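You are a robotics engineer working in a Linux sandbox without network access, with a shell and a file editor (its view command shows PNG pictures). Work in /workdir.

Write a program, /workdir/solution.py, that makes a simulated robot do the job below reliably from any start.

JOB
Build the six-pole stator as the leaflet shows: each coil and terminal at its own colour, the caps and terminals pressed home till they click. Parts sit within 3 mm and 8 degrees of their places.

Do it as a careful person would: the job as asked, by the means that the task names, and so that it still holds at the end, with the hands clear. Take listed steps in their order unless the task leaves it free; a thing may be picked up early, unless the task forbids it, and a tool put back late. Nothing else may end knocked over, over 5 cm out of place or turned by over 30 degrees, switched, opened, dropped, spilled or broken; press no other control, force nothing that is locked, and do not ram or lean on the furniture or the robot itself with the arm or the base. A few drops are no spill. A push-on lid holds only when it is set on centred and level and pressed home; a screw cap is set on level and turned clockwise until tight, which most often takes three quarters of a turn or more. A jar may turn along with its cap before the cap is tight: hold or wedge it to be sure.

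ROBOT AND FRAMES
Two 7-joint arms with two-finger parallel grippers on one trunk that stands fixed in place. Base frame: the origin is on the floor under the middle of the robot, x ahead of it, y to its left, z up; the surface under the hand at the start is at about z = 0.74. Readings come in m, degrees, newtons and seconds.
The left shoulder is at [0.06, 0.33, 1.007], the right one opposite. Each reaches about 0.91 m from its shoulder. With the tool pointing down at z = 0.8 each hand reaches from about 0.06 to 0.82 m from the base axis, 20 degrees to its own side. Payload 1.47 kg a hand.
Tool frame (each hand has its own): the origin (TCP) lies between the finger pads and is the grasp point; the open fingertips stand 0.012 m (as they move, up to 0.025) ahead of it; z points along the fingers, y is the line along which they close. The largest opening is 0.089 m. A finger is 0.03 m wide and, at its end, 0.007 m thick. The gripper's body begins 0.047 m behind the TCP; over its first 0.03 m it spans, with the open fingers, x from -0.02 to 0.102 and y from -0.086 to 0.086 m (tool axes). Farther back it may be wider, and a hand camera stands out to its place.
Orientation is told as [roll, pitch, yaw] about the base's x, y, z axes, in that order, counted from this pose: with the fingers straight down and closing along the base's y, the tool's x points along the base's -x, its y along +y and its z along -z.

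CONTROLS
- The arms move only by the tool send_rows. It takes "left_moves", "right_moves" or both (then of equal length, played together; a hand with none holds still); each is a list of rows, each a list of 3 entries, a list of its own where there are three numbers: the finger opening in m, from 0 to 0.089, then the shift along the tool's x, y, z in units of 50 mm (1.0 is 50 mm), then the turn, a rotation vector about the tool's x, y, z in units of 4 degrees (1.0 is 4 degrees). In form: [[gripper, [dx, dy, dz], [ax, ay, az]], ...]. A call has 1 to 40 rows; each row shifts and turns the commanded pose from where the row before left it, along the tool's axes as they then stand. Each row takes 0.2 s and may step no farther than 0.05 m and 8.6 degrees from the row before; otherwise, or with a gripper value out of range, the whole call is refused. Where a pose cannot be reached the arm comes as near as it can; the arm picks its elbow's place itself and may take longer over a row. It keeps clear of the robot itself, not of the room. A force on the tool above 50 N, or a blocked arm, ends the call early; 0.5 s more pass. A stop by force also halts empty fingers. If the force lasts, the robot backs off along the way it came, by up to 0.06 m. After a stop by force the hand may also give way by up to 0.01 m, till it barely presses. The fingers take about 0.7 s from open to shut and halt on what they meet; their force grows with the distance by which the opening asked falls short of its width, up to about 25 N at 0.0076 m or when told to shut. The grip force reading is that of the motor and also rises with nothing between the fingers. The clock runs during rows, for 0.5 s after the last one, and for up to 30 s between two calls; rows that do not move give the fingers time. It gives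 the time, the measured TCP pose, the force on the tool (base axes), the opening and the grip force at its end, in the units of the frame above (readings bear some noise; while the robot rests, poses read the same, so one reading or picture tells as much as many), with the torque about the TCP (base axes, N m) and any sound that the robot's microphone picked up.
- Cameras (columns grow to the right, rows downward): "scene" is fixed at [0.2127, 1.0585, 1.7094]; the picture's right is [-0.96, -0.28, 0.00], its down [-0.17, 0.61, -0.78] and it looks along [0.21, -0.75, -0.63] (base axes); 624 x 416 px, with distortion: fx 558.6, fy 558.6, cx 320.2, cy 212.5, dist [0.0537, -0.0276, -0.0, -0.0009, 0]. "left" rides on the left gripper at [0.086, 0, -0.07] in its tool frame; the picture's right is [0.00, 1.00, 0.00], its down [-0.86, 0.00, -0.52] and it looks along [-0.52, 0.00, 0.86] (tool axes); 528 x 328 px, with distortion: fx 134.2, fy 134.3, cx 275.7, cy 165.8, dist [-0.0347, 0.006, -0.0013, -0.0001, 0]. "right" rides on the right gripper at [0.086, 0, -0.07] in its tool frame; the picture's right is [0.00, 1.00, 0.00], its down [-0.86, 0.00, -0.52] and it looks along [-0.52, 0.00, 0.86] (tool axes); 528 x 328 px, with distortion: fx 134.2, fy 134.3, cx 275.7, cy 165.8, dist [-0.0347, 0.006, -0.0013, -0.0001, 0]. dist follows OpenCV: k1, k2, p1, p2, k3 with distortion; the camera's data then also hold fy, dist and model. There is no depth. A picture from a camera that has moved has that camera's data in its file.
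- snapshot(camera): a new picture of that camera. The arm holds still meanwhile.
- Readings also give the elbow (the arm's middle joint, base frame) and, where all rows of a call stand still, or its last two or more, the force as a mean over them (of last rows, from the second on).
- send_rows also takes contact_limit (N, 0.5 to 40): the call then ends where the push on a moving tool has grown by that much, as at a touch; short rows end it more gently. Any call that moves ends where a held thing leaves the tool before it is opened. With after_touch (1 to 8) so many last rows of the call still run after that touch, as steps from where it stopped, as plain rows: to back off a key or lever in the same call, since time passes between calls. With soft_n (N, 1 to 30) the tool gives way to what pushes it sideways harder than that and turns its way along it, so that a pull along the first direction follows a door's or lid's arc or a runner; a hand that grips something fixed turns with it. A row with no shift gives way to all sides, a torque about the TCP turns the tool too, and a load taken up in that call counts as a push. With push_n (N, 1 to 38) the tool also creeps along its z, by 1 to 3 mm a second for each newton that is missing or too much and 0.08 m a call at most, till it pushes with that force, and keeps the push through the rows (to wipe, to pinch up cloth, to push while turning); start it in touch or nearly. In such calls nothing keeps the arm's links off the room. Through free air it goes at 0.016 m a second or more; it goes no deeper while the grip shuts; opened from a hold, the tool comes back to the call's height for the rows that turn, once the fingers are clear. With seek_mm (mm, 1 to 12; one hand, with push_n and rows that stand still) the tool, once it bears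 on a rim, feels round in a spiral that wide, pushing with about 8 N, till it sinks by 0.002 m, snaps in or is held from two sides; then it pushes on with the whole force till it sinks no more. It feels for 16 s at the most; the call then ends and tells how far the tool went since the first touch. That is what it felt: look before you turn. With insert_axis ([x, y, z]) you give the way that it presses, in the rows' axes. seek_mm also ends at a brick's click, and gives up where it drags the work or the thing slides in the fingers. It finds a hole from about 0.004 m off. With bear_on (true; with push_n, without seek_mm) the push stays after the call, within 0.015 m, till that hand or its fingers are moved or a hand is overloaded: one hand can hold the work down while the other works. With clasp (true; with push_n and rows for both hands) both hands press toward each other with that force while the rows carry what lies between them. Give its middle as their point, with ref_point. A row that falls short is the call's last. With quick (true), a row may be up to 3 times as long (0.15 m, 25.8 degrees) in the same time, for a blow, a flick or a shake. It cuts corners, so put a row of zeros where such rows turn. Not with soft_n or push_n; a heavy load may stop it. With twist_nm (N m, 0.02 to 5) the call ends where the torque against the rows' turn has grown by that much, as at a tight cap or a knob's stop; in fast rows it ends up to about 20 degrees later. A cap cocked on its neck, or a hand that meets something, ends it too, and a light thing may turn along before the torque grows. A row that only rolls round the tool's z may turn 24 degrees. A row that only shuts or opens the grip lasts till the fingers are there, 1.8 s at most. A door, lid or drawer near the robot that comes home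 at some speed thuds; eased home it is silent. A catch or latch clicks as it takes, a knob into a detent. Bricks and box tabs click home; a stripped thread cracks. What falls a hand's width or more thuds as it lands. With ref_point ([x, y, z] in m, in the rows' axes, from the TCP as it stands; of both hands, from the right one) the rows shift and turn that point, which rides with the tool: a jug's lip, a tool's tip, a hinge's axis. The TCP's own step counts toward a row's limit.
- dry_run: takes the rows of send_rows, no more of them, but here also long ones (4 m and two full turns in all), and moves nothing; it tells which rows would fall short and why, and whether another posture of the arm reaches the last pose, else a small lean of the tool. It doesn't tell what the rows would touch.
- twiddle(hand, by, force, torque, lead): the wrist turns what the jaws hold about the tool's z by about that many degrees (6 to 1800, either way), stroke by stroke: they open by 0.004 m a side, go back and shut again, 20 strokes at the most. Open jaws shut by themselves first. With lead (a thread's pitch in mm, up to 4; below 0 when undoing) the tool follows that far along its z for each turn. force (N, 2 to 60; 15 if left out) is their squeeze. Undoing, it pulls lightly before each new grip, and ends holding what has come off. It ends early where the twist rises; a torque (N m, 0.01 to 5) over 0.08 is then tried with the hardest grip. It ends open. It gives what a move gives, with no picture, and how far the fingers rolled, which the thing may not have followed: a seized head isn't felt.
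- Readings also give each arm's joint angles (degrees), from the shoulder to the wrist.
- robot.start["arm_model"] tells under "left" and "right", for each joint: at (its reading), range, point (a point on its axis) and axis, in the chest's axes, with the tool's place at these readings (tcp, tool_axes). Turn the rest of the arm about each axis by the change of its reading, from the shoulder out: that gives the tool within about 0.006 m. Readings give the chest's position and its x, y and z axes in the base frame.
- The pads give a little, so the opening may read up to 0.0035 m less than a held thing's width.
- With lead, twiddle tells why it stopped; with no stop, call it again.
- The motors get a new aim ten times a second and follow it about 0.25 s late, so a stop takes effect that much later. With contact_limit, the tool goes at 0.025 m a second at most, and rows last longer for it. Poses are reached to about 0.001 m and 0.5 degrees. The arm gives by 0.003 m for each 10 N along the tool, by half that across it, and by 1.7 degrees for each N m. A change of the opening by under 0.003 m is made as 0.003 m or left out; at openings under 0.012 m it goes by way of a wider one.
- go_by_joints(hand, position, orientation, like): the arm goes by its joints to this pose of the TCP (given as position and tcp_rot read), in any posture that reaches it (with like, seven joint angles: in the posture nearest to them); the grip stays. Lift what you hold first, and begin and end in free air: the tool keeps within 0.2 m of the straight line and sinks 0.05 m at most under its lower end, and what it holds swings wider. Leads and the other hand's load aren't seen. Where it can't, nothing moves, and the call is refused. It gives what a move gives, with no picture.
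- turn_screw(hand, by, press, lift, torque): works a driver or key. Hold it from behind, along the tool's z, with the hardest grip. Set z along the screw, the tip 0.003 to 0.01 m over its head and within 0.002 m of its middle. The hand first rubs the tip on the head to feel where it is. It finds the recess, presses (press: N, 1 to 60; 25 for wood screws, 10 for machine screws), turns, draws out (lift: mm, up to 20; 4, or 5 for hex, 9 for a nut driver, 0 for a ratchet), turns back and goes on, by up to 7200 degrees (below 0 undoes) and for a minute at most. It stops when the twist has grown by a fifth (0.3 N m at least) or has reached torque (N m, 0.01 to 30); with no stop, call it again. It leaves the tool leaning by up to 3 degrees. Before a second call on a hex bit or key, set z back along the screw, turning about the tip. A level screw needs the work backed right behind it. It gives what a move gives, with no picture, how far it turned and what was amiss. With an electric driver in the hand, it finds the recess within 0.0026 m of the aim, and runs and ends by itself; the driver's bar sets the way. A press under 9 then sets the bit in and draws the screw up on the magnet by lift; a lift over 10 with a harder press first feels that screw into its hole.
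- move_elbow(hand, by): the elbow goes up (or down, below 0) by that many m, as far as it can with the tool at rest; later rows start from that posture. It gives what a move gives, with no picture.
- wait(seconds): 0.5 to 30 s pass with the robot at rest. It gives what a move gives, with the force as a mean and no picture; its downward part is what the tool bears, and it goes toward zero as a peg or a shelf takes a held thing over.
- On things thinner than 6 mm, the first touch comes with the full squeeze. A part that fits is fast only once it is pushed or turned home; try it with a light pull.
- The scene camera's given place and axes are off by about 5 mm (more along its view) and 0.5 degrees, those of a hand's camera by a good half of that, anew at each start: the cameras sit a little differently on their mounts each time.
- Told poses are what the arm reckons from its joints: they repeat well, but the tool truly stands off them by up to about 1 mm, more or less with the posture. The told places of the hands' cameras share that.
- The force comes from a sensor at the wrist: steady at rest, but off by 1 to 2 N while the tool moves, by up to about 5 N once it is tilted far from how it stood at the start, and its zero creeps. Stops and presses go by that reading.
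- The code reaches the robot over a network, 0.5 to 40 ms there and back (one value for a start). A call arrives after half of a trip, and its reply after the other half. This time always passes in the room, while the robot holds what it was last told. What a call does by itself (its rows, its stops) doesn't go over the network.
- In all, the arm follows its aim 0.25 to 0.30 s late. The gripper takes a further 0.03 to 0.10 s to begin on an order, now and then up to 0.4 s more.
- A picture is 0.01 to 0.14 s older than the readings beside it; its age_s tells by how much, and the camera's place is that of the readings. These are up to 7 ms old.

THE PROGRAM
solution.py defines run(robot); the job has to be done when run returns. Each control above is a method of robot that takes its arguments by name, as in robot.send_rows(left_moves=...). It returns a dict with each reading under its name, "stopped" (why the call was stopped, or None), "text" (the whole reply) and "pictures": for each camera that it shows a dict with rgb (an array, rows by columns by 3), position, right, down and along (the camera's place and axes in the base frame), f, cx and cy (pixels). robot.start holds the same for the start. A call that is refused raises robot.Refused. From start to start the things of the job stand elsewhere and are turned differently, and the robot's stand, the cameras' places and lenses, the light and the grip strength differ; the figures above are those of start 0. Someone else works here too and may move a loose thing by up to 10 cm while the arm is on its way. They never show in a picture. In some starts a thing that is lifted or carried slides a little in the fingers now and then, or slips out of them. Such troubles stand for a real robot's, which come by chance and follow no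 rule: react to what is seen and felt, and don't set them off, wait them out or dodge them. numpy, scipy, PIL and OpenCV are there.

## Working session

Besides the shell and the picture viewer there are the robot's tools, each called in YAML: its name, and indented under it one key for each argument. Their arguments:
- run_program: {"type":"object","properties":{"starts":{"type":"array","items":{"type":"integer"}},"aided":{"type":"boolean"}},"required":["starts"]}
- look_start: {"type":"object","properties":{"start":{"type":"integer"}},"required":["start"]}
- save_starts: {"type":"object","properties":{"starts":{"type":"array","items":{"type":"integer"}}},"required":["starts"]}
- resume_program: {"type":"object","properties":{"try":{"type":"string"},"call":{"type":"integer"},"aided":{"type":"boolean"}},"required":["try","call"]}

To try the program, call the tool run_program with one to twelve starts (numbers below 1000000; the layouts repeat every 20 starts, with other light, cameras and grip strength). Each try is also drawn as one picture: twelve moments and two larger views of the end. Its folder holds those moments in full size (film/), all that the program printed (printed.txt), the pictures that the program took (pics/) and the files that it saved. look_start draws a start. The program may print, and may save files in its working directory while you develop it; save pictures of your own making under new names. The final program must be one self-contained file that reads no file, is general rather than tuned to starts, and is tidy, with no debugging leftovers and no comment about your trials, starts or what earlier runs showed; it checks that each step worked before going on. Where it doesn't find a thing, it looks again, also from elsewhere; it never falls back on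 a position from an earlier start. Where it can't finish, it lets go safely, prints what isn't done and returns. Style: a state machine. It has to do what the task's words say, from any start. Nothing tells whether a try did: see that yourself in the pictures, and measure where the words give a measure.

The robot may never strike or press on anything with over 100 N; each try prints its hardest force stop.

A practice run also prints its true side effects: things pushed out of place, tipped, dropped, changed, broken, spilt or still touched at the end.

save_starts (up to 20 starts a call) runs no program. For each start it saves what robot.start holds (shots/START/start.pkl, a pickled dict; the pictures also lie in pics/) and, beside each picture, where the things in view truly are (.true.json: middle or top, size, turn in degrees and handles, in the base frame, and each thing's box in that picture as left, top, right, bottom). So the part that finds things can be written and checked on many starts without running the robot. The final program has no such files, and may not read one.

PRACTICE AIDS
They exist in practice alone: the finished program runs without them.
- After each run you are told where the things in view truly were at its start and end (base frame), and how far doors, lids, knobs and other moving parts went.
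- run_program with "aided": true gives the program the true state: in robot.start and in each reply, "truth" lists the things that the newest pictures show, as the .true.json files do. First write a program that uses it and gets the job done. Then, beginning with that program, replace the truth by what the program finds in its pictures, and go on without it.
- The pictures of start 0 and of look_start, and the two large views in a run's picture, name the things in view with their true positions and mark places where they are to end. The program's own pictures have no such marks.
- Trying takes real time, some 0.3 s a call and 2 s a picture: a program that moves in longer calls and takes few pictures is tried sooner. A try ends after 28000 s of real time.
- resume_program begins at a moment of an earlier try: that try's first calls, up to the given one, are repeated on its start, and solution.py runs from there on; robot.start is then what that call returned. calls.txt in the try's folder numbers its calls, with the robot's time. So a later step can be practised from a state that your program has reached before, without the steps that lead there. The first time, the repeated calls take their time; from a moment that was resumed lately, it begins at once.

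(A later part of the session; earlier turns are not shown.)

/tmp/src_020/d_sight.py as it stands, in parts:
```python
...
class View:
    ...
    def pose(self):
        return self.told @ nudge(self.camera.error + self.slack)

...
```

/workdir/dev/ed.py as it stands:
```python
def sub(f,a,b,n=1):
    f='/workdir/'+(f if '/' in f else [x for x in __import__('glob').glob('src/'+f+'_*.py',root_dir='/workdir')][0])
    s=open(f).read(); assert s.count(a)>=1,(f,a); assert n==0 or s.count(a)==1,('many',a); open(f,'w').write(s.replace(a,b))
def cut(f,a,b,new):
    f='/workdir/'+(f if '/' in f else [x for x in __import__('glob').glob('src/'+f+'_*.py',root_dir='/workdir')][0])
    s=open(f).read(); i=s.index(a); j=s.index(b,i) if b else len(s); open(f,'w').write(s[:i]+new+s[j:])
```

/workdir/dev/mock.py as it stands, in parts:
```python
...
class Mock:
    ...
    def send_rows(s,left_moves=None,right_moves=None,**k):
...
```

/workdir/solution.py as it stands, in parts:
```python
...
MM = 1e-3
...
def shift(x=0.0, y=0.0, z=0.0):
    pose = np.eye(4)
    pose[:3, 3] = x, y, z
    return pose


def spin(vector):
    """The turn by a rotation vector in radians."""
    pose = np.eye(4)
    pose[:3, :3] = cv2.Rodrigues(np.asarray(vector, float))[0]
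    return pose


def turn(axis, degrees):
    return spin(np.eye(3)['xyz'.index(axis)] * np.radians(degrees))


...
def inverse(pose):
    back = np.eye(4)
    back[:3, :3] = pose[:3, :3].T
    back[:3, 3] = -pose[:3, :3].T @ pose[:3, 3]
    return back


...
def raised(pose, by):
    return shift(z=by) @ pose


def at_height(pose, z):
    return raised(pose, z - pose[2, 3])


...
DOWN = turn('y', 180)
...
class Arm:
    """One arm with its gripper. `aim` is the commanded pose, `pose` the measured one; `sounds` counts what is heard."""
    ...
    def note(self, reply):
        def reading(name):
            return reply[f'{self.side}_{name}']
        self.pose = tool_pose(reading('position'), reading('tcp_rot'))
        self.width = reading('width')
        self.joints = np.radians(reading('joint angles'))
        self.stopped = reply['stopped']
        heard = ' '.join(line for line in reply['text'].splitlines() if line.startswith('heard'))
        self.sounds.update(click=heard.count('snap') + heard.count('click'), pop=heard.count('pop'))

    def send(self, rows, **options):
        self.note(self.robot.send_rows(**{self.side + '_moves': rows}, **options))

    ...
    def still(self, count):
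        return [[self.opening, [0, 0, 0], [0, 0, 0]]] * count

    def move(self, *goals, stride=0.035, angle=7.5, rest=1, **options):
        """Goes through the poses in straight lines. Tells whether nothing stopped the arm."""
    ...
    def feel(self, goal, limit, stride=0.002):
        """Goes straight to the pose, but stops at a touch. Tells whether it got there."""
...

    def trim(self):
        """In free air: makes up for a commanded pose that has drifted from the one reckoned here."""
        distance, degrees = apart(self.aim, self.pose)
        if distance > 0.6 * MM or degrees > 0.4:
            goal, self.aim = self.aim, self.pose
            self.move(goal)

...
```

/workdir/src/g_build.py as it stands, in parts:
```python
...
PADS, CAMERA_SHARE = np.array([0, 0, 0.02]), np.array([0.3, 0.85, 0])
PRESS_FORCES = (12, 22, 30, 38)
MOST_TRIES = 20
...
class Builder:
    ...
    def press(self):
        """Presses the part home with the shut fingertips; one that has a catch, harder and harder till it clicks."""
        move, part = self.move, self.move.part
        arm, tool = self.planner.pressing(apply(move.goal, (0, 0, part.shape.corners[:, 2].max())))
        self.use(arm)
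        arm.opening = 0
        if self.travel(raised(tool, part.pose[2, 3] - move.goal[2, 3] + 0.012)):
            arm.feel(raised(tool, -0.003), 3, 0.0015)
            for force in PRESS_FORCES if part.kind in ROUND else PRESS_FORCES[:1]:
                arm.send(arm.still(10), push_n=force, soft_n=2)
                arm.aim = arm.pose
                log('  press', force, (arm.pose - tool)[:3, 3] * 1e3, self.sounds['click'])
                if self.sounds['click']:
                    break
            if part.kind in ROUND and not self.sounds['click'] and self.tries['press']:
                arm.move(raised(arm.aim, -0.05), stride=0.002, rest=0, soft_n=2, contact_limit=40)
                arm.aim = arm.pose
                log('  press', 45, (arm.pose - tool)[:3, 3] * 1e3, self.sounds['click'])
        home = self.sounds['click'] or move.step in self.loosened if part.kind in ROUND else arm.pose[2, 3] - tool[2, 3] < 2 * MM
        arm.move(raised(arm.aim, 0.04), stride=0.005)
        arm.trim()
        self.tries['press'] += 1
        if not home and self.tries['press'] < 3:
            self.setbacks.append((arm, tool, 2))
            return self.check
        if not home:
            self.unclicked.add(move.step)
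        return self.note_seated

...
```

```bash
cd /workdir; grep stopped runs/027_start184/out.txt | sort; echo; head -15 runs/027_start184/out.txt
```

```text
v0 [-1.6 -1.6  1.1] -> [-2.2 -0.3  1.1] [1.4, 3.5, -29.8] [0.0, -1.0, 1.5] stopped in row 7   64 N 
v1 [ 1.4 -1.6  0.8] -> [-0.6 -0.5  1.1] [-2.9, -0.4, -30.1] [-0.6, -1.4, 2.3] stopped in row 30  97 N 
v2 [1.4 2.3 1.2] -> [-5.3  3.8  1. ] [0.9, -0.5, -30.6] [-0.5, -1.4, 2.3] stopped in row 19  131 N

v0 [ 0.5 -1.4  1. ] -> [ 0.5 -0.9  1.6] [1.4, 3.2, -29.4] [0.3, -1.7, 24.7]  
v1 [-2.1 -1.3  0.9] -> [-2.3 -0.6  1.4] [-2.5, -0.5, -29.9] [0.4, 0.2, 22.7]  
v2 [1.4 2.3 1.2] -> [-5.3  3.8  1. ] [0.9, -0.5, -30.6] [-0.5, -1.4, 2.3] stopped in row 19  131 N
v3 [-0.1  1.4  1.1] -> [-0.1  2.1  1.4] [1.0, -0.4, -30.1] [-5.6, -5.5, 23.3]  
v4 [0.5 1.4 0.9] -> [0.3 2.  1.2] [0.7, 3.4, -29.7] [-4.3, -5.3, 23.5]  
v0 [ 1.5 -1.5  0.8] -> [ 1.4 -0.5  1.6] [1.3, 2.9, -29.8] [0.7, -1.5, 23.2]  
v1 [ 1.4 -1.6  0.8] -> [-0.6 -0.5  1.1] [-2.9, -0.4, -30.1] [-0.6, -1.4, 2.3] stopped in row 30  97 N 
v2 [ 0.4 -0.9  1.1] -> [0.2 0.1 1.4] [1.1, -0.7, -30.1] [-3.8, -4.8, 23.9]  
v3 [1.4 0.1 1.1] -> [1.2 0.8 1.4] [0.8, -0.5, -29.8] [-5.4, -5.6, 23.7]  
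v4 [-1.3  0.1  0.9] -> [-1.3  0.5  1.3] [1.1, 3.3, -29.9] [-4.7, -5.7, 25.2]  
v0 [-1.6 -1.6  1.1] -> [-2.2 -0.3  1.1] [1.4, 3.5, -29.8] [0.0, -1.0, 1.5] stopped in row 7   64 N 
v1 [1.1 1.5 1. ] -> [1.2 1.4 1.4] [-3.4, -1.0, -29.8] [1.0, 0.7, 23.4]  
v2 [ 0.3 -0.5  1.2] -> [-0.2  0.9  1.7] [0.9, -0.4, -30.0] [-3.5, -4.5, 24.1]  
v3 [2.5 1.9 1.2] -> [2.4 2.3 1.5] [0.5, -0.6, -30.0] [-5.1, -5.4, 23.6]  
v4 [0.7 0.2 0.9] -> [0.8 0.4 1.3] [0.6, 3.4, -30.2] [-4.3, -5.7, 23.6]  
```

```bash
cd /workdir; cat > /tmp/e.py <<'EOF'
exec(open('/workdir/dev/ed.py').read())
sub('b',"""        self.width = reading('width')
""","""        self.width, self.force = reading('width'), np.array(reading('contact_force'))
""")
sub('b',"""    def trim(self):""","""    def push(self, force):
        \"\"\"Bears down with that force. The arm yields aslant under it, so it steps aside from the side load that it feels.\"\"\"
        aside = shift(*np.clip(0.5 * self.force[:2], -3, 3) * MM) @ self.aim
        if force <= 38:
            return self.move(aside, rest=4, push_n=force)
        return self.move(raised(aside, 0.3 * MM * max(self.force[2] - force, -10)), rest=2)

    def trim(self):""")
cut('g',"""                arm.send(arm.still(10), push_n=force, soft_n=2)""","""        home = ""","""                going = arm.push(force)
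                log('  press', force, (arm.pose - tool)[:3, 3] * 1e3, self.sounds['click'])
                if self.sounds['click'] or not going:
                    break
            arm.aim = arm.pose
""")
sub('g',"PRESS_FORCES = (12, 22, 30, 38)","PRESS_FORCES = (12, 18, 24, 31, 38, 43, 47)")
EOF
python3 /tmp/e.py; sed -n '/    def press(self)/,/def note_seated/p' src/g_build.py;  cat src/[a-b]_*.py > solution.py; cat >> solution.py <<'EOF'

def run(robot):
    arm=Arm(robot,'right',Counter()); arm.opening=0; P=shift(-0.0007,-0.0016,0)@arm.pose; out=[]; rng=np.random.default_rng(0)
    tip=shift(z=0.0248)
    for k in range(150):
        x,y=rng.uniform(-1,1,2)*(2,2.2)
        T=P@shift(x*MM,y*MM,0)
        arm.move(raised(arm.aim,0.035),stride=0.008); arm.trim(); arm.move(raised(T,0.008),stride=0.005); arm.trim()
        arm.feel(raised(T,-0.003),3,0.0015); d0=(inverse(P)@arm.pose@tip)[:3,3]*1e3-(0,0,24.8); F=[]
        for f in (12,18,24,31,38,43,47)[:7 if k%10==0 else 4]:
            ok=arm.push(f); F.append(arm.force.round().astype(int).tolist())
            if not ok: break
        arm.aim=arm.pose
        d=(inverse(P)@arm.pose@tip)[:3,3]*1e3-(0,0,24.8)
        s=arm.stopped or ''
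        out.append(f"{d0.round(1)} -> {d.round(1)} {F} {s[:17]} {s.split('limit at')[-1][:6]}")
    arm.move(raised(arm.aim,0.03))
    open('out.txt','w').write('\n'.join(out))
EOF
```

```text
    def press(self):
        """Presses the part home with the shut fingertips; one that has a catch, harder and harder till it clicks."""
        move, part = self.move, self.move.part
        arm, tool = self.planner.pressing(apply(move.goal, (0, 0, part.shape.corners[:, 2].max())))
        self.use(arm)
        arm.opening = 0
        if self.travel(raised(tool, part.pose[2, 3] - move.goal[2, 3] + 0.012)):
            arm.feel(raised(tool, -0.003), 3, 0.0015)
            for force in PRESS_FORCES if part.kind in ROUND else PRESS_FORCES[:1]:
                going = arm.push(force)
                log('  press', force, (arm.pose - tool)[:3, 3] * 1e3, self.sounds['click'])
                if self.sounds['click'] or not going:
                    break
            arm.aim = arm.pose
        home = self.sounds['click'] or move.step in self.loosened if part.kind in ROUND else arm.pose[2, 3] - tool[2, 3] < 2 * MM
        arm.move(raised(arm.aim, 0.04), stride=0.005)
        arm.trim()
        self.tries['press'] += 1
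        if not home and self.tries['press'] < 3:
            self.setbacks.append((arm, tool, 2))
            return self.check
        if not home:
            self.unclicked.add(move.step)
        return self.note_seated

    def note_seated(self):
```

resume_program:
  try: "022_start184"
  call: 671
  aided: true

```text
start 184: the program ran to its end; ended at 3274 s after 1335 calls; force stops 4, the hardest at 114 N; side effects: none; picture: runs/028_start184/film.png
truly, at the start (base frame, m): yellow-topped pole coil middle [0.388, 0.215, 0.774], turned -32.0 degrees; green-topped pole coil middle [0.515, 0.175, 0.774], turned -125.0 degrees; red-topped pole coil middle [0.351, 0.375, 0.774], turned -68.0 degrees; yellow-topped pole coil middle [0.386, 0.112, 0.774], turned -86.0 degrees; green-topped pole coil middle [0.348, 0.28, 0.774], turned -68.0 degrees; red-topped pole coil middle [0.513, 0.277, 0.774], turned 25.0 degrees; cream pole wedge middle [0.617, 0.315, 0.774], turned -141.0 degrees; cream pole wedge middle [0.605, 0.401, 0.774], turned 28.0 degrees; cream pole wedge middle [0.522, 0.364, 0.774], turned -14.0 degrees; cream pole wedge middle [0.588, 0.231, 0.774], turned 50.0 degrees; cream pole wedge middle [0.755, 0.327, 0.774], turned -52.0 degrees; cream pole wedge middle [0.454, 0.208, 0.774], turned -143.0 degrees; black connection ring middle [0.561, -0.19, 0.747], turned -81.0 degrees; white push cap middle [0.448, -0.305, 0.747], turned 135.0 degrees; white push cap middle [0.501, -0.348, 0.747], turned 10.0 degrees; white push cap middle [0.562, -0.309, 0.747], turned 110.0 degrees
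truly, at the end (base frame, m): yellow-topped pole coil middle [0.52, -0.028, 0.78], turned -88.0 degrees; green-topped pole coil middle [0.562, -0.004, 0.78], turned -27.0 degrees; red-topped pole coil middle [0.479, -0.003, 0.78], turned -150.0 degrees; yellow-topped pole coil middle [0.52, 0.068, 0.78], turned 87.0 degrees; green-topped pole coil middle [0.479, 0.045, 0.78], turned 149.0 degrees; red-topped pole coil middle [0.562, 0.044, 0.78], turned 30.0 degrees; cream pole wedge middle [0.494, 0.065, 0.78], turned 119.0 degrees; cream pole wedge middle [0.495, -0.024, 0.78], turned -120.0 degrees; cream pole wedge middle [0.469, 0.021, 0.78], turned 180.0 degrees; cream pole wedge middle [0.546, 0.064, 0.78], turned 58.0 degrees; cream pole wedge middle [0.546, -0.025, 0.78], turned -58.0 degrees; cream pole wedge middle [0.572, 0.02, 0.78], turned 0.0 degrees; black connection ring middle [0.532, 0.02, 0.821], turned -90.0 degrees; white push cap middle [0.597, 0.02, 0.831], turned 67.0 degrees; white push cap middle [0.492, -0.05, 0.831], turned 23.0 degrees; white push cap middle [0.493, 0.091, 0.831], turned 80.0 degrees
```

```bash
cd /workdir; grep stopped runs/028_start184/out.txt | sort; echo; head -12 runs/028_start184/out.txt; sed -n '21p;31p;41p' runs/028_start184/out.txt
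```

```text
[ 0.4 -0.6  0.1] -> [-5.1  0.8  1.1] [[-2, -2, 12], [-5, -5, 20], [-2, -2, 24], [-3, -2, 30], [0, -1, 2]] stopped in row 2   114 N
[-1.9 -1.9  1.3] -> [-3.2 -0.6  0.7] [[-4, -4, 12], [-2, -2, 19], [-2, -3, 25], [-4, -4, 32], [1, 0, 1]] stopped in row 5   90 N 
[0.3 1.3 1.1] -> [-3.7  3.9  1.1] [[-3, -3, 11], [-3, -3, 18], [-4, -3, 24], [-2, -1, 3]] stopped in row 5   93 N 

[ 0.4 -0.6  0.1] -> [-5.1  0.8  1.1] [[-2, -2, 12], [-5, -5, 20], [-2, -2, 24], [-3, -2, 30], [0, -1, 2]] stopped in row 2   114 N
[-1.3 -1.4  1.2] -> [-1.4 -1.3  1.6] [[-4, -3, 12], [-3, -3, 19], [-3, -2, 24], [-4, -4, 32]]  
[1.5 1.3 1.1] -> [1.1 2.  1.5] [[-4, -3, 12], [-3, -3, 18], [-3, -2, 23], [-4, -2, 31]]  
[0.3 1.3 1.1] -> [-3.7  3.9  1.1] [[-3, -3, 11], [-3, -3, 18], [-4, -3, 24], [-2, -1, 3]] stopped in row 5   93 N 
[0.3 1.7 1. ] -> [0.2 2.  1.3] [[-5, -5, 12], [-3, -2, 19], [-3, -3, 24], [-4, -3, 32]]  
[ 1.1 -2.2  1.2] -> [ 0.9 -1.4  1.7] [[-4, -4, 13], [-2, -1, 18], [-2, -3, 23], [-5, -4, 31]]  
[ 0.7 -1.8  1.3] -> [ 0.6 -0.8  1.8] [[-4, -4, 13], [-1, -2, 19], [-3, -3, 24], [-4, -4, 32]]  
[ 0.8 -0.8  1.2] -> [-1.2  1.6  0.5] [[-3, -3, 12], [-3, -4, 18], [-2, -3, 25], [5, 0, 10]]  
[1.3 0.1 1.2] -> [1.3 0.2 1.6] [[-5, -5, 13], [-4, -2, 19], [-2, -2, 24], [-5, -5, 33]]  
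[-1.1  0.   1.1] -> [-1.2  0.5  1.4] [[-3, -3, 12], [-3, -4, 18], [-4, -3, 25], [-3, -2, 32]]  
[-1.9 -1.9  1.3] -> [-3.2 -0.6  0.7] [[-4, -4, 12], [-2, -2, 19], [-2, -3, 25], [-4, -4, 32], [1, 0, 1]] stopped in row 5   90 N 
[0.7 0.5 1.2] -> [0.6 1.  1.6] [[-4, -4, 12], [-3, -4, 18], [-4, -3, 25], [-2, -2, 31]]  
[ 0.8 -0.   1.2] -> [0.5 0.5 1.7] [[-3, -4, 12], [-3, -4, 18], [-2, -1, 24], [-3, -3, 30], [-4, -4, 38], [0, 0, 37], [-3, -2, 42]]  
[-0.2 -1.3  1. ] -> [-0.3 -0.6  1.7] [[-4, -4, 12], [-3, -4, 19], [-2, -2, 25], [-3, -3, 31], [-3, -3, 38], [-2, -1, 40], [-1, -1, 42]]  
[0.8 0.3 1.1] -> [0.8 0.3 1.7] [[-3, -3, 12], [-3, -3, 19], [-2, -3, 24], [-4, -4, 31], [-3, -3, 38], [-1, -2, 39], [-1, -2, 42]]  
```

```bash
cd /workdir; grep -n "push_n" dev/e*.py | cut -c1-200; for d in runs/00* runs/01[0-4]*; do n=$(grep -c "^  press" $d/log.txt 2>/dev/null); [ "$n" != "0" -a -n "$n" ] && { echo $d $n; grep -B1 "^  press" $d/log.txt | grep -o "F \[[^]]*\]" | head -8 | tr '\n' ' '; echo; }; done 2>/dev/null | head -30
```

```text
dev/e3.py:25:    step([0,0,20],n=4,contact_limit=3); step([0,0,0],n=5,push_n=20); print(x.last['text'])
dev/e5.py:17:        L.send(L.still(2),push_n=10,seek_mm=4); print(L.stopped); show(L,'seek',S); L.aim=L.pose
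dev/e5.py:27:        L.send(L.still(2),push_n=10,seek_mm=3); show(L,'seek',S); L.aim=L.pose
```

```bash
cd /workdir; cat src/[a-b]_*.py > solution.py; cat >> solution.py <<'EOF'

def run(robot):
    arm=Arm(robot,'right',Counter()); arm.opening=0; out=[]; rng=np.random.default_rng(0)
    arm.send(arm.still(3),push_n=22); arm.aim=arm.pose
    tip=shift(z=0.0248); targets=[(466.2,20.7,854),(473.4,-5.8,854),(490.7,-49.8,839)]
    for k in range(330):
        v=k%2; n=k//2%3; x,y=rng.uniform(-1,1,2)*1.5; yaw=rng.choice([-60,-30,0,30])+(0 if k//6%2 else rng.uniform(5,25))
        C=shift(*np.array(targets[n])*MM)@shift(x*MM,y*MM)@turn('z',yaw)@DOWN
        T=C@(spin(np.radians([4,4,0])) if v else np.eye(4))@inverse(tip)
        arm.move(at_height(arm.aim,0.915),stride=0.008); arm.trim(); arm.move(at_height(T,0.915),raised(T,0.01),stride=0.02); arm.trim()
        arm.feel(raised(T,-0.003),3,0.0015); d0=(inverse(C)@arm.pose@tip)[:3,3]*1e3
        r=robot.send_rows(right_moves=arm.still(30),push_n=24,soft_n=2); arm.note(r); arm.aim=arm.pose
        d=(inverse(C)@arm.pose@tip)[:3,3]*1e3
        s=r['stopped'] or ''
        out.append(f"v{v} n{n} yaw{yaw:.0f} {d0.round(1)} -> {d.round(1)} {r['right_tcp_rot']} {r['right_contact_force']} {s[:17]} {s.split('limit at')[-1][:6]}")
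    arm.move(raised(arm.aim,0.03))
    open('out.txt','w').write('\n'.join(out))
EOF
```

```text
(no output)
```

resume_program:
  try: "022_start184"
  call: 671
  aided: true

```text
start 184: the program ran to its end; ended at 6000 s after 1851 calls; force stops 17, the hardest at 153 N; side effects: none; picture: runs/029_start184/film.png
truly, at the start (base frame, m): yellow-topped pole coil middle [0.388, 0.215, 0.774], turned -32.0 degrees; green-topped pole coil middle [0.515, 0.175, 0.774], turned -125.0 degrees; red-topped pole coil middle [0.351, 0.375, 0.774], turned -68.0 degrees; yellow-topped pole coil middle [0.386, 0.112, 0.774], turned -86.0 degrees; green-topped pole coil middle [0.348, 0.28, 0.774], turned -68.0 degrees; red-topped pole coil middle [0.513, 0.277, 0.774], turned 25.0 degrees; cream pole wedge middle [0.617, 0.315, 0.774], turned -141.0 degrees; cream pole wedge middle [0.605, 0.401, 0.774], turned 28.0 degrees; cream pole wedge middle [0.522, 0.364, 0.774], turned -14.0 degrees; cream pole wedge middle [0.588, 0.231, 0.774], turned 50.0 degrees; cream pole wedge middle [0.755, 0.327, 0.774], turned -52.0 degrees; cream pole wedge middle [0.454, 0.208, 0.774], turned -143.0 degrees; black connection ring middle [0.561, -0.19, 0.747], turned -81.0 degrees; white push cap middle [0.448, -0.305, 0.747], turned 135.0 degrees; white push cap middle [0.501, -0.348, 0.747], turned 10.0 degrees; white push cap middle [0.562, -0.309, 0.747], turned 110.0 degrees
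truly, at the end (base frame, m): yellow-topped pole coil middle [0.519, -0.028, 0.78], turned -87.0 degrees; green-topped pole coil middle [0.561, -0.005, 0.78], turned -28.0 degrees; red-topped pole coil middle [0.478, -0.004, 0.78], turned -150.0 degrees; yellow-topped pole coil middle [0.52, 0.068, 0.78], turned 86.0 degrees; green-topped pole coil middle [0.478, 0.044, 0.78], turned 149.0 degrees; red-topped pole coil middle [0.562, 0.044, 0.78], turned 29.0 degrees; cream pole wedge middle [0.493, -0.024, 0.78], turned -119.0 degrees; cream pole wedge middle [0.468, 0.021, 0.78], turned 179.0 degrees; cream pole wedge middle [0.545, 0.064, 0.78], turned 56.0 degrees; cream pole wedge middle [0.545, -0.026, 0.78], turned -58.0 degrees; cream pole wedge middle [0.571, 0.019, 0.78], turned 0.0 degrees; black connection ring middle [0.531, 0.019, 0.821], turned -90.0 degrees; white push cap middle [0.597, 0.019, 0.831], turned 67.0 degrees; white push cap middle [0.492, -0.05, 0.831], turned 19.0 degrees; white push cap middle [0.493, 0.091, 0.831], turned 80.0 degrees; yellow phase terminal middle [0.341, -0.287, 0.747], turned 154.0 degrees
```

```bash
cd /workdir; grep stopped runs/029_start184/out.txt | sort; echo; head -6 runs/029_start184/out.txt
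```

```text
v0 n0 yaw-25 [ 0.2 -0.4  1.6] -> [-4.6  0.2  1.3] [0.7, -0.1, -24.9] [-0.9, -1.3, 2.3] stopped in row 21  128 N
v0 n0 yaw-54 [0.1 0.4 1.3] -> [-0.6  2.5  1.2] [0.4, -0.2, -54.6] [-1.7, -1.6, 3.1] stopped in row 10  95 N 
v0 n0 yaw-60 [ 0.1 -0.2  1.2] -> [-3.3  3.7  1.3] [0.4, 0.2, -60.5] [0.1, -0.3, -0.1] stopped in row 14  88 N 
v0 n0 yaw18 [-0.1  0.5  1.3] -> [-3.3 -0.8  1.4] [0.4, 0.0, 18.5] [-1.1, -1.8, 3.7] stopped in row 16  88 N 
v0 n0 yaw18 [-0.4  0.5  1.2] -> [-2.2 -1.1  1.4] [-0.2, -0.3, 18.6] [-0.5, -1.7, 2.9] stopped in row 13  88 N 
v0 n0 yaw30 [-0.3 -0.   1.2] -> [-2.1 -0.6  1.3] [-0.6, 0.0, 30.0] [-0.6, -0.8, 2.3] stopped in row 15  82 N 
v0 n0 yaw51 [-0.5 -0.9  1.1] -> [-2.3 -2.9  1.3] [-0.1, -0.3, 51.4] [-0.2, -1.0, 1.9] stopped in row 14  93 N 
v1 n0 yaw-17 [-0.2 -0.4  1.2] -> [-1.4 -0.   1.3] [-3.3, 3.4, -16.7] [-0.6, -1.9, 3.7] stopped in row 18  95 N 
v1 n0 yaw-36 [-0.  -0.3  0.9] -> [-0.5  0.9  0.8] [-2.8, 3.3, -36.3] [0.3, -0.3, -0.4] stopped in row 10  64 N 
v1 n0 yaw-47 [ 0.3 -0.2  1. ] -> [-1.4  0.2  1.1] [-3.0, 4.1, -47.4] [-1.0, -1.3, 3.0] stopped in row 19  85 N 
v1 n0 yaw-55 [ 0.1 -0.1  1.2] -> [-0.1  1.1  1.2] [-2.5, 3.7, -54.9] [0.1, -1.3, 2.0] stopped in row 24  103 N
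v1 n0 yaw-60 [0.  0.2 1.2] -> [-3.3  4.8  1.5] [-3.2, 4.0, -60.3] [-0.4, -0.6, 2.0] stopped in row 6   153 N
v1 n0 yaw-60 [0.3 0.4 1.2] -> [0.5 2.8 1.2] [-3.3, 4.0, -60.2] [-0.4, -1.4, 1.8] stopped in row 11  85 N 
v1 n0 yaw0 [0.1 0.4 1.3] -> [2.2 1.9 1.4] [-3.8, 2.7, 0.3] [-3.8, -0.3, 4.3] stopped in row 20  105 N
v1 n0 yaw20 [-0.7 -0.2  0.8] -> [-0.5 -2.3  0.8] [-3.6, 2.3, 20.0] [-1.1, 0.1, 3.9] stopped in row 13  80 N 
v1 n0 yaw36 [0.4 0.3 1. ] -> [-2.4 -1.2  0.4] [-3.9, 2.9, 36.2] [0.7, -0.6, 0.0] stopped in row 17  130 N
v1 n0 yaw47 [-0.   0.1  1.3] -> [-2.7 -2.2  0.9] [-4.1, 3.5, 46.5] [-1.1, -2.3, 4.4] stopped in row 12  132 N

v0 n0 yaw-25 [ 0.2 -0.4  1.6] -> [-4.6  0.2  1.3] [0.7, -0.1, -24.9] [-0.9, -1.3, 2.3] stopped in row 21  128 N
v1 n0 yaw-43 [-0.1  0.4  1.3] -> [-0.1  0.4  1.6] [-3.5, 3.7, -43.2] [2.6, 0.3, 22.6]  
v0 n1 yaw21 [-0.1 -0.3  1.5] -> [-1.4 -0.1  1.8] [0.4, -1.1, 21.1] [-1.3, -1.1, 24.8]  
v1 n1 yaw36 [-0.4  0.4  1.6] -> [-1.8  0.4  1.9] [-4.1, 2.6, 35.6] [0.1, 0.7, 23.8]  
v0 n2 yaw-44 [-0.8  0.   0.8] -> [-0.8  0.2  1.1] [1.1, -0.1, -44.1] [-1.2, -0.6, 25.2]  
v1 n2 yaw36 [-0.6  0.3  0.4] -> [-0.5  0.1  1. ] [-4.1, 2.3, 35.6] [-0.4, 1.4, 24.5]  
```

```bash
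cd /workdir; ls; cat mk.sh; wc -l src/*; cat src/a_head.py src/b_arm.py
```

```text
dev
mk.sh
pics
runs
shots
solution.py
src
start0
#!/bin/bash
# mk.sh final | mk.sh [dev files...]
cd /workdir
if [ "$1" = final ]; then cat src/[a-g]_*.py src/z_run.py | grep -vE '^\s*log\(' > solution.py; else cat src/[a-g]_*.py "$@" dev/rec.py > solution.py; fi
python3 -c "import ast;ast.parse(open('solution.py').read())"
  102 src/a_head.py
  165 src/b_arm.py
  218 src/c_shapes.py
  252 src/d_sight.py
  207 src/e_find.py
  324 src/f_plan.py
  485 src/g_build.py
    4 src/z_run.py
 1757 total
"""Builds the six-pole stator: coils, wedges, ring, caps and terminals, in the leaflet's order."""
import contextlib
import functools
import heapq
import itertools
from collections import Counter, namedtuple

import cv2
import numpy as np
from scipy import ndimage, spatial
from scipy.spatial.transform import Rotation

MM = 1e-3
UP = np.array([0.0, 0.0, 1.0])


# ------------------------------------------------------------------ poses (4 x 4 matrices)

def shift(x=0.0, y=0.0, z=0.0):
    pose = np.eye(4)
    pose[:3, 3] = x, y, z
    return pose


def spin(vector):
    """The turn by a rotation vector in radians."""
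    pose = np.eye(4)
    pose[:3, :3] = cv2.Rodrigues(np.asarray(vector, float))[0]
    return pose


def turn(axis, degrees):
    return spin(np.eye(3)['xyz'.index(axis)] * np.radians(degrees))


def rotvec(pose):
    return Rotation.from_matrix(pose[:3, :3]).as_rotvec()


def inverse(pose):
    back = np.eye(4)
    back[:3, :3] = pose[:3, :3].T
    back[:3, 3] = -pose[:3, :3].T @ pose[:3, 3]
    return back


def apply(pose, points):
    return np.asarray(points) @ pose[:3, :3].T + pose[:3, 3]


def raised(pose, by):
    return shift(z=by) @ pose


def at_height(pose, z):
    return raised(pose, z - pose[2, 3])


def heading(vector):
    return np.degrees(np.arctan2(vector[1], vector[0]))


def wrapped(degrees):
    return (degrees + 180) % 360 - 180


def apart(a, b):
    """Distance in m and angle in degrees between two poses."""
    return np.linalg.norm(a[:3, 3] - b[:3, 3]), np.degrees(np.linalg.norm(rotvec(inverse(a) @ b)))


def between(a, b, share):
    pose = a @ spin(rotvec(inverse(a) @ b) * share)
    pose[:3, 3] = a[:3, 3] + (b[:3, 3] - a[:3, 3]) * share
    return pose


def steps_to(start, goal, stride, angle):
    """Poses on the straight way to the goal, at most so many m and degrees apart."""
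    distance, degrees = apart(start, goal)
    count = int(np.ceil(max(distance / stride, degrees / angle) - 1e-6))
    return [between(start, goal, (i + 1) / count) for i in range(count)]


def unrolled(pose, like):
    """The pose, turned about its own z to come as near as it can to the other one."""
    local = like[:3, :3].T @ pose[:3, :3]
    return pose @ turn('z', heading((local[0, 0] + local[1, 1], local[0, 1] - local[1, 0])))


DOWN = turn('y', 180)


def tool_pose(position, angles):
    pose = shift(*position)
    pose[:3, :3] = Rotation.from_euler('xyz', angles, degrees=True).as_matrix()
    return pose @ DOWN


def tool_angles(pose):
    return Rotation.from_matrix((pose @ DOWN)[:3, :3]).as_euler('xyz', degrees=True)


# ------------------------------------------------------------------ the arms

OPEN = 0.089
TABLE = 0.74
FINGER_REACH = ([0.0, 0.012, 0.02, 0.03, 0.04, 0.06, 0.089], [0.0248, 0.0255, 0.0257, 0.0254, 0.0246, 0.0216, 0.0126])


def tip_ahead(opening):
    """How far the fingertips stand ahead of the TCP at this opening."""
    return float(np.interp(opening, *FINGER_REACH))


def wrist_of(tool):
    return tool[:3, 3] - 0.247 * tool[:3, 2]


class Chain:
    """The joints of one arm: tells which poses are in reach, and in which posture."""

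    def __init__(self, start, side):
        model = start['arm_model'][side]
        chest = shift(*start['chest position'])
        chest[:3, :3] = np.array(start['chest axes']).T
        self.zero = np.radians(model['at'])
        self.axes = np.array(model['axis']) @ chest[:3, :3].T
        self.axes /= np.linalg.norm(self.axes, axis=1)[:, None]
        self.points = apply(chest, model['point'])
        self.limits = np.radians(model['range']) + np.radians([6, -6])
        self.limits[3] = np.radians([28, model['range'][3][1] - 3])
        self.tool = tool_pose(start[side + '_position'], start[side + '_tcp_rot'])
        self.shoulder = self.points[0]
        self.outward = np.sign(self.shoulder[1])
        self.sense = np.sign(self.axes[0, 2])

    def forward(self, joints):
        """The tool's pose, and each joint's axis and a point on it."""
        pose, axes, points = np.eye(4), [], []
        for axis, point, angle in zip(self.axes, self.points, joints - self.zero):
            axes.append(pose[:3, :3] @ axis)
            points.append(pose[:3, :3] @ point + pose[:3, 3])
            step = spin(axis * angle)
            step[:3, 3] = point - step[:3, :3] @ point
            pose = pose @ step
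        return pose @ self.tool, np.array(axes), np.array(points)

    def solve(self, goal, swivels=(0, 30, -30, 60, -60)):
        """Joint angles with the elbow high that reach the pose well within the limits, or None."""
        wrist = wrist_of(goal) - self.shoulder
        if np.linalg.norm(wrist) > 0.72:
            return None
        for swivel in swivels:
            joints = np.radians([self.sense * heading(wrist) - swivel, 15, swivel, 110, 0, 50, 0])
            joints[6] = rotvec(inverse(self.forward(joints)[0]) @ goal)[2] * self.sense
            joints = self.follow(joints, goal, np.array([1, 1, 0.05, 1, 1, 1, 1]))
            if joints is None:
                return None
            joints[6] = np.radians(wrapped(np.degrees(joints[6])))
            if self.allows(joints):
                return joints
        return None

    def follow(self, joints, goal, weight=np.ones(7)):
        """The joint angles near the given ones that put the tool at the pose, or None."""
        for _ in range(30):
            pose, axes, points = self.forward(joints)
            error = np.r_[goal[:3, 3] - pose[:3, 3], 0.3 * pose[:3, :3] @ rotvec(inverse(pose) @ goal)]
            if np.linalg.norm(error) < 2e-4:
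                return joints
            jacobian = np.c_[np.cross(axes, pose[:3, 3] - points), 0.3 * axes].T * weight
            step = weight * (jacobian.T @ np.linalg.solve(jacobian @ jacobian.T + 2e-4 * np.eye(6), error))
            joints = joints + step / max(1, np.abs(step).max() / 0.5)
        return None

    def allows(self, joints):
        return bool(np.all((joints > self.limits[:, 0]) & (joints < self.limits[:, 1])))


class Arm:
    """One arm with its gripper. `aim` is the commanded pose, `pose` the measured one; `sounds` counts what is heard."""

    def __init__(self, robot, side, sounds):
        self.robot, self.side, self.sounds = robot, side, sounds
        self.chain = Chain(robot.start, side)
        self.opening = OPEN
        self.note(robot.start)
        self.aim = self.pose

    def note(self, reply):
        def reading(name):
            return reply[f'{self.side}_{name}']
        self.pose = tool_pose(reading('position'), reading('tcp_rot'))
        self.width, self.force = reading('width'), np.array(reading('contact_force'))
        self.joints = np.radians(reading('joint angles'))
        self.stopped = reply['stopped']
        heard = ' '.join(line for line in reply['text'].splitlines() if line.startswith('heard'))
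        self.sounds.update(click=heard.count('snap') + heard.count('click'), pop=heard.count('pop'))

    def send(self, rows, **options):
        self.note(self.robot.send_rows(**{self.side + '_moves': rows}, **options))

    def rows_to(self, goal, stride, angle):
        poses = [self.aim] + steps_to(self.aim, goal, stride, angle)
        steps = [inverse(a) @ b for a, b in zip(poses, poses[1:])]
        self.aim = goal
        return [[self.opening, (s[:3, 3] / 0.05).tolist(), (np.degrees(rotvec(s)) / 4).tolist()] for s in steps]

    def still(self, count):
        return [[self.opening, [0, 0, 0], [0, 0, 0]]] * count

    def move(self, *goals, stride=0.035, angle=7.5, rest=1, **options):
        """Goes through the poses in straight lines. Tells whether nothing stopped the arm."""
        rows = [row for goal in goals for row in self.rows_to(goal, stride, angle)] + self.still(rest)
        for first in range(0, len(rows), 40):
            self.send(rows[first:first + 40], **options)
            if self.stopped:
                self.aim = self.pose
                return False
        return True

    def feel(self, goal, limit, stride=0.002):
        """Goes straight to the pose, but stops at a touch. Tells whether it got there."""
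        start = self.aim
        if self.move(goal, stride=stride, rest=0, contact_limit=limit):
            return True
        way = goal[:3, 3] - start[:3, 3]
        self.aim = between(start, goal, np.clip((self.pose[:3, 3] - start[:3, 3]) @ way / (way @ way), 0, 1))
        return False

    def push(self, force):
        """Bears down with that force. The arm yields aslant under it, so it steps aside from the side load that it feels."""
        aside = shift(*np.clip(0.5 * self.force[:2], -3, 3) * MM) @ self.aim
        if force <= 38:
            return self.move(aside, rest=4, push_n=force)
        return self.move(raised(aside, 0.3 * MM * max(self.force[2] - force, -10)), rest=2)

    def trim(self):
        """In free air: makes up for a commanded pose that has drifted from the one reckoned here."""
        distance, degrees = apart(self.aim, self.pose)
        if distance > 0.6 * MM or degrees > 0.4:
            goal, self.aim = self.aim, self.pose
            self.move(goal)

    def grip(self, opening):
        self.opening = float(min(opening, OPEN))
        self.send(self.still(3))

    def short(self):
        """Whether the arm has fallen short of its aim."""
        distance, degrees = apart(self.aim, self.pose)
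        return distance > 6 * MM or degrees > 3

    def wound_up(self):
        """Whether the arm has wound itself into an awkward posture."""
        joints = self.chain.solve(self.aim)
        return joints is not None and np.abs(self.joints - joints).max() > np.radians(45)

    def jump(self, goal):
        """Goes to the pose by the joints, in the elbow-up posture, if there is a way."""
        joints = self.chain.solve(goal)
        like = {} if joints is None else {'like': np.degrees(joints).tolist()}
        with contextlib.suppress(self.robot.Refused):
            self.note(self.robot.go_by_joints(hand=self.side, position=goal[:3, 3].tolist(),
                                              orientation=tool_angles(goal).tolist(), **like))
        self.aim = self.pose
```

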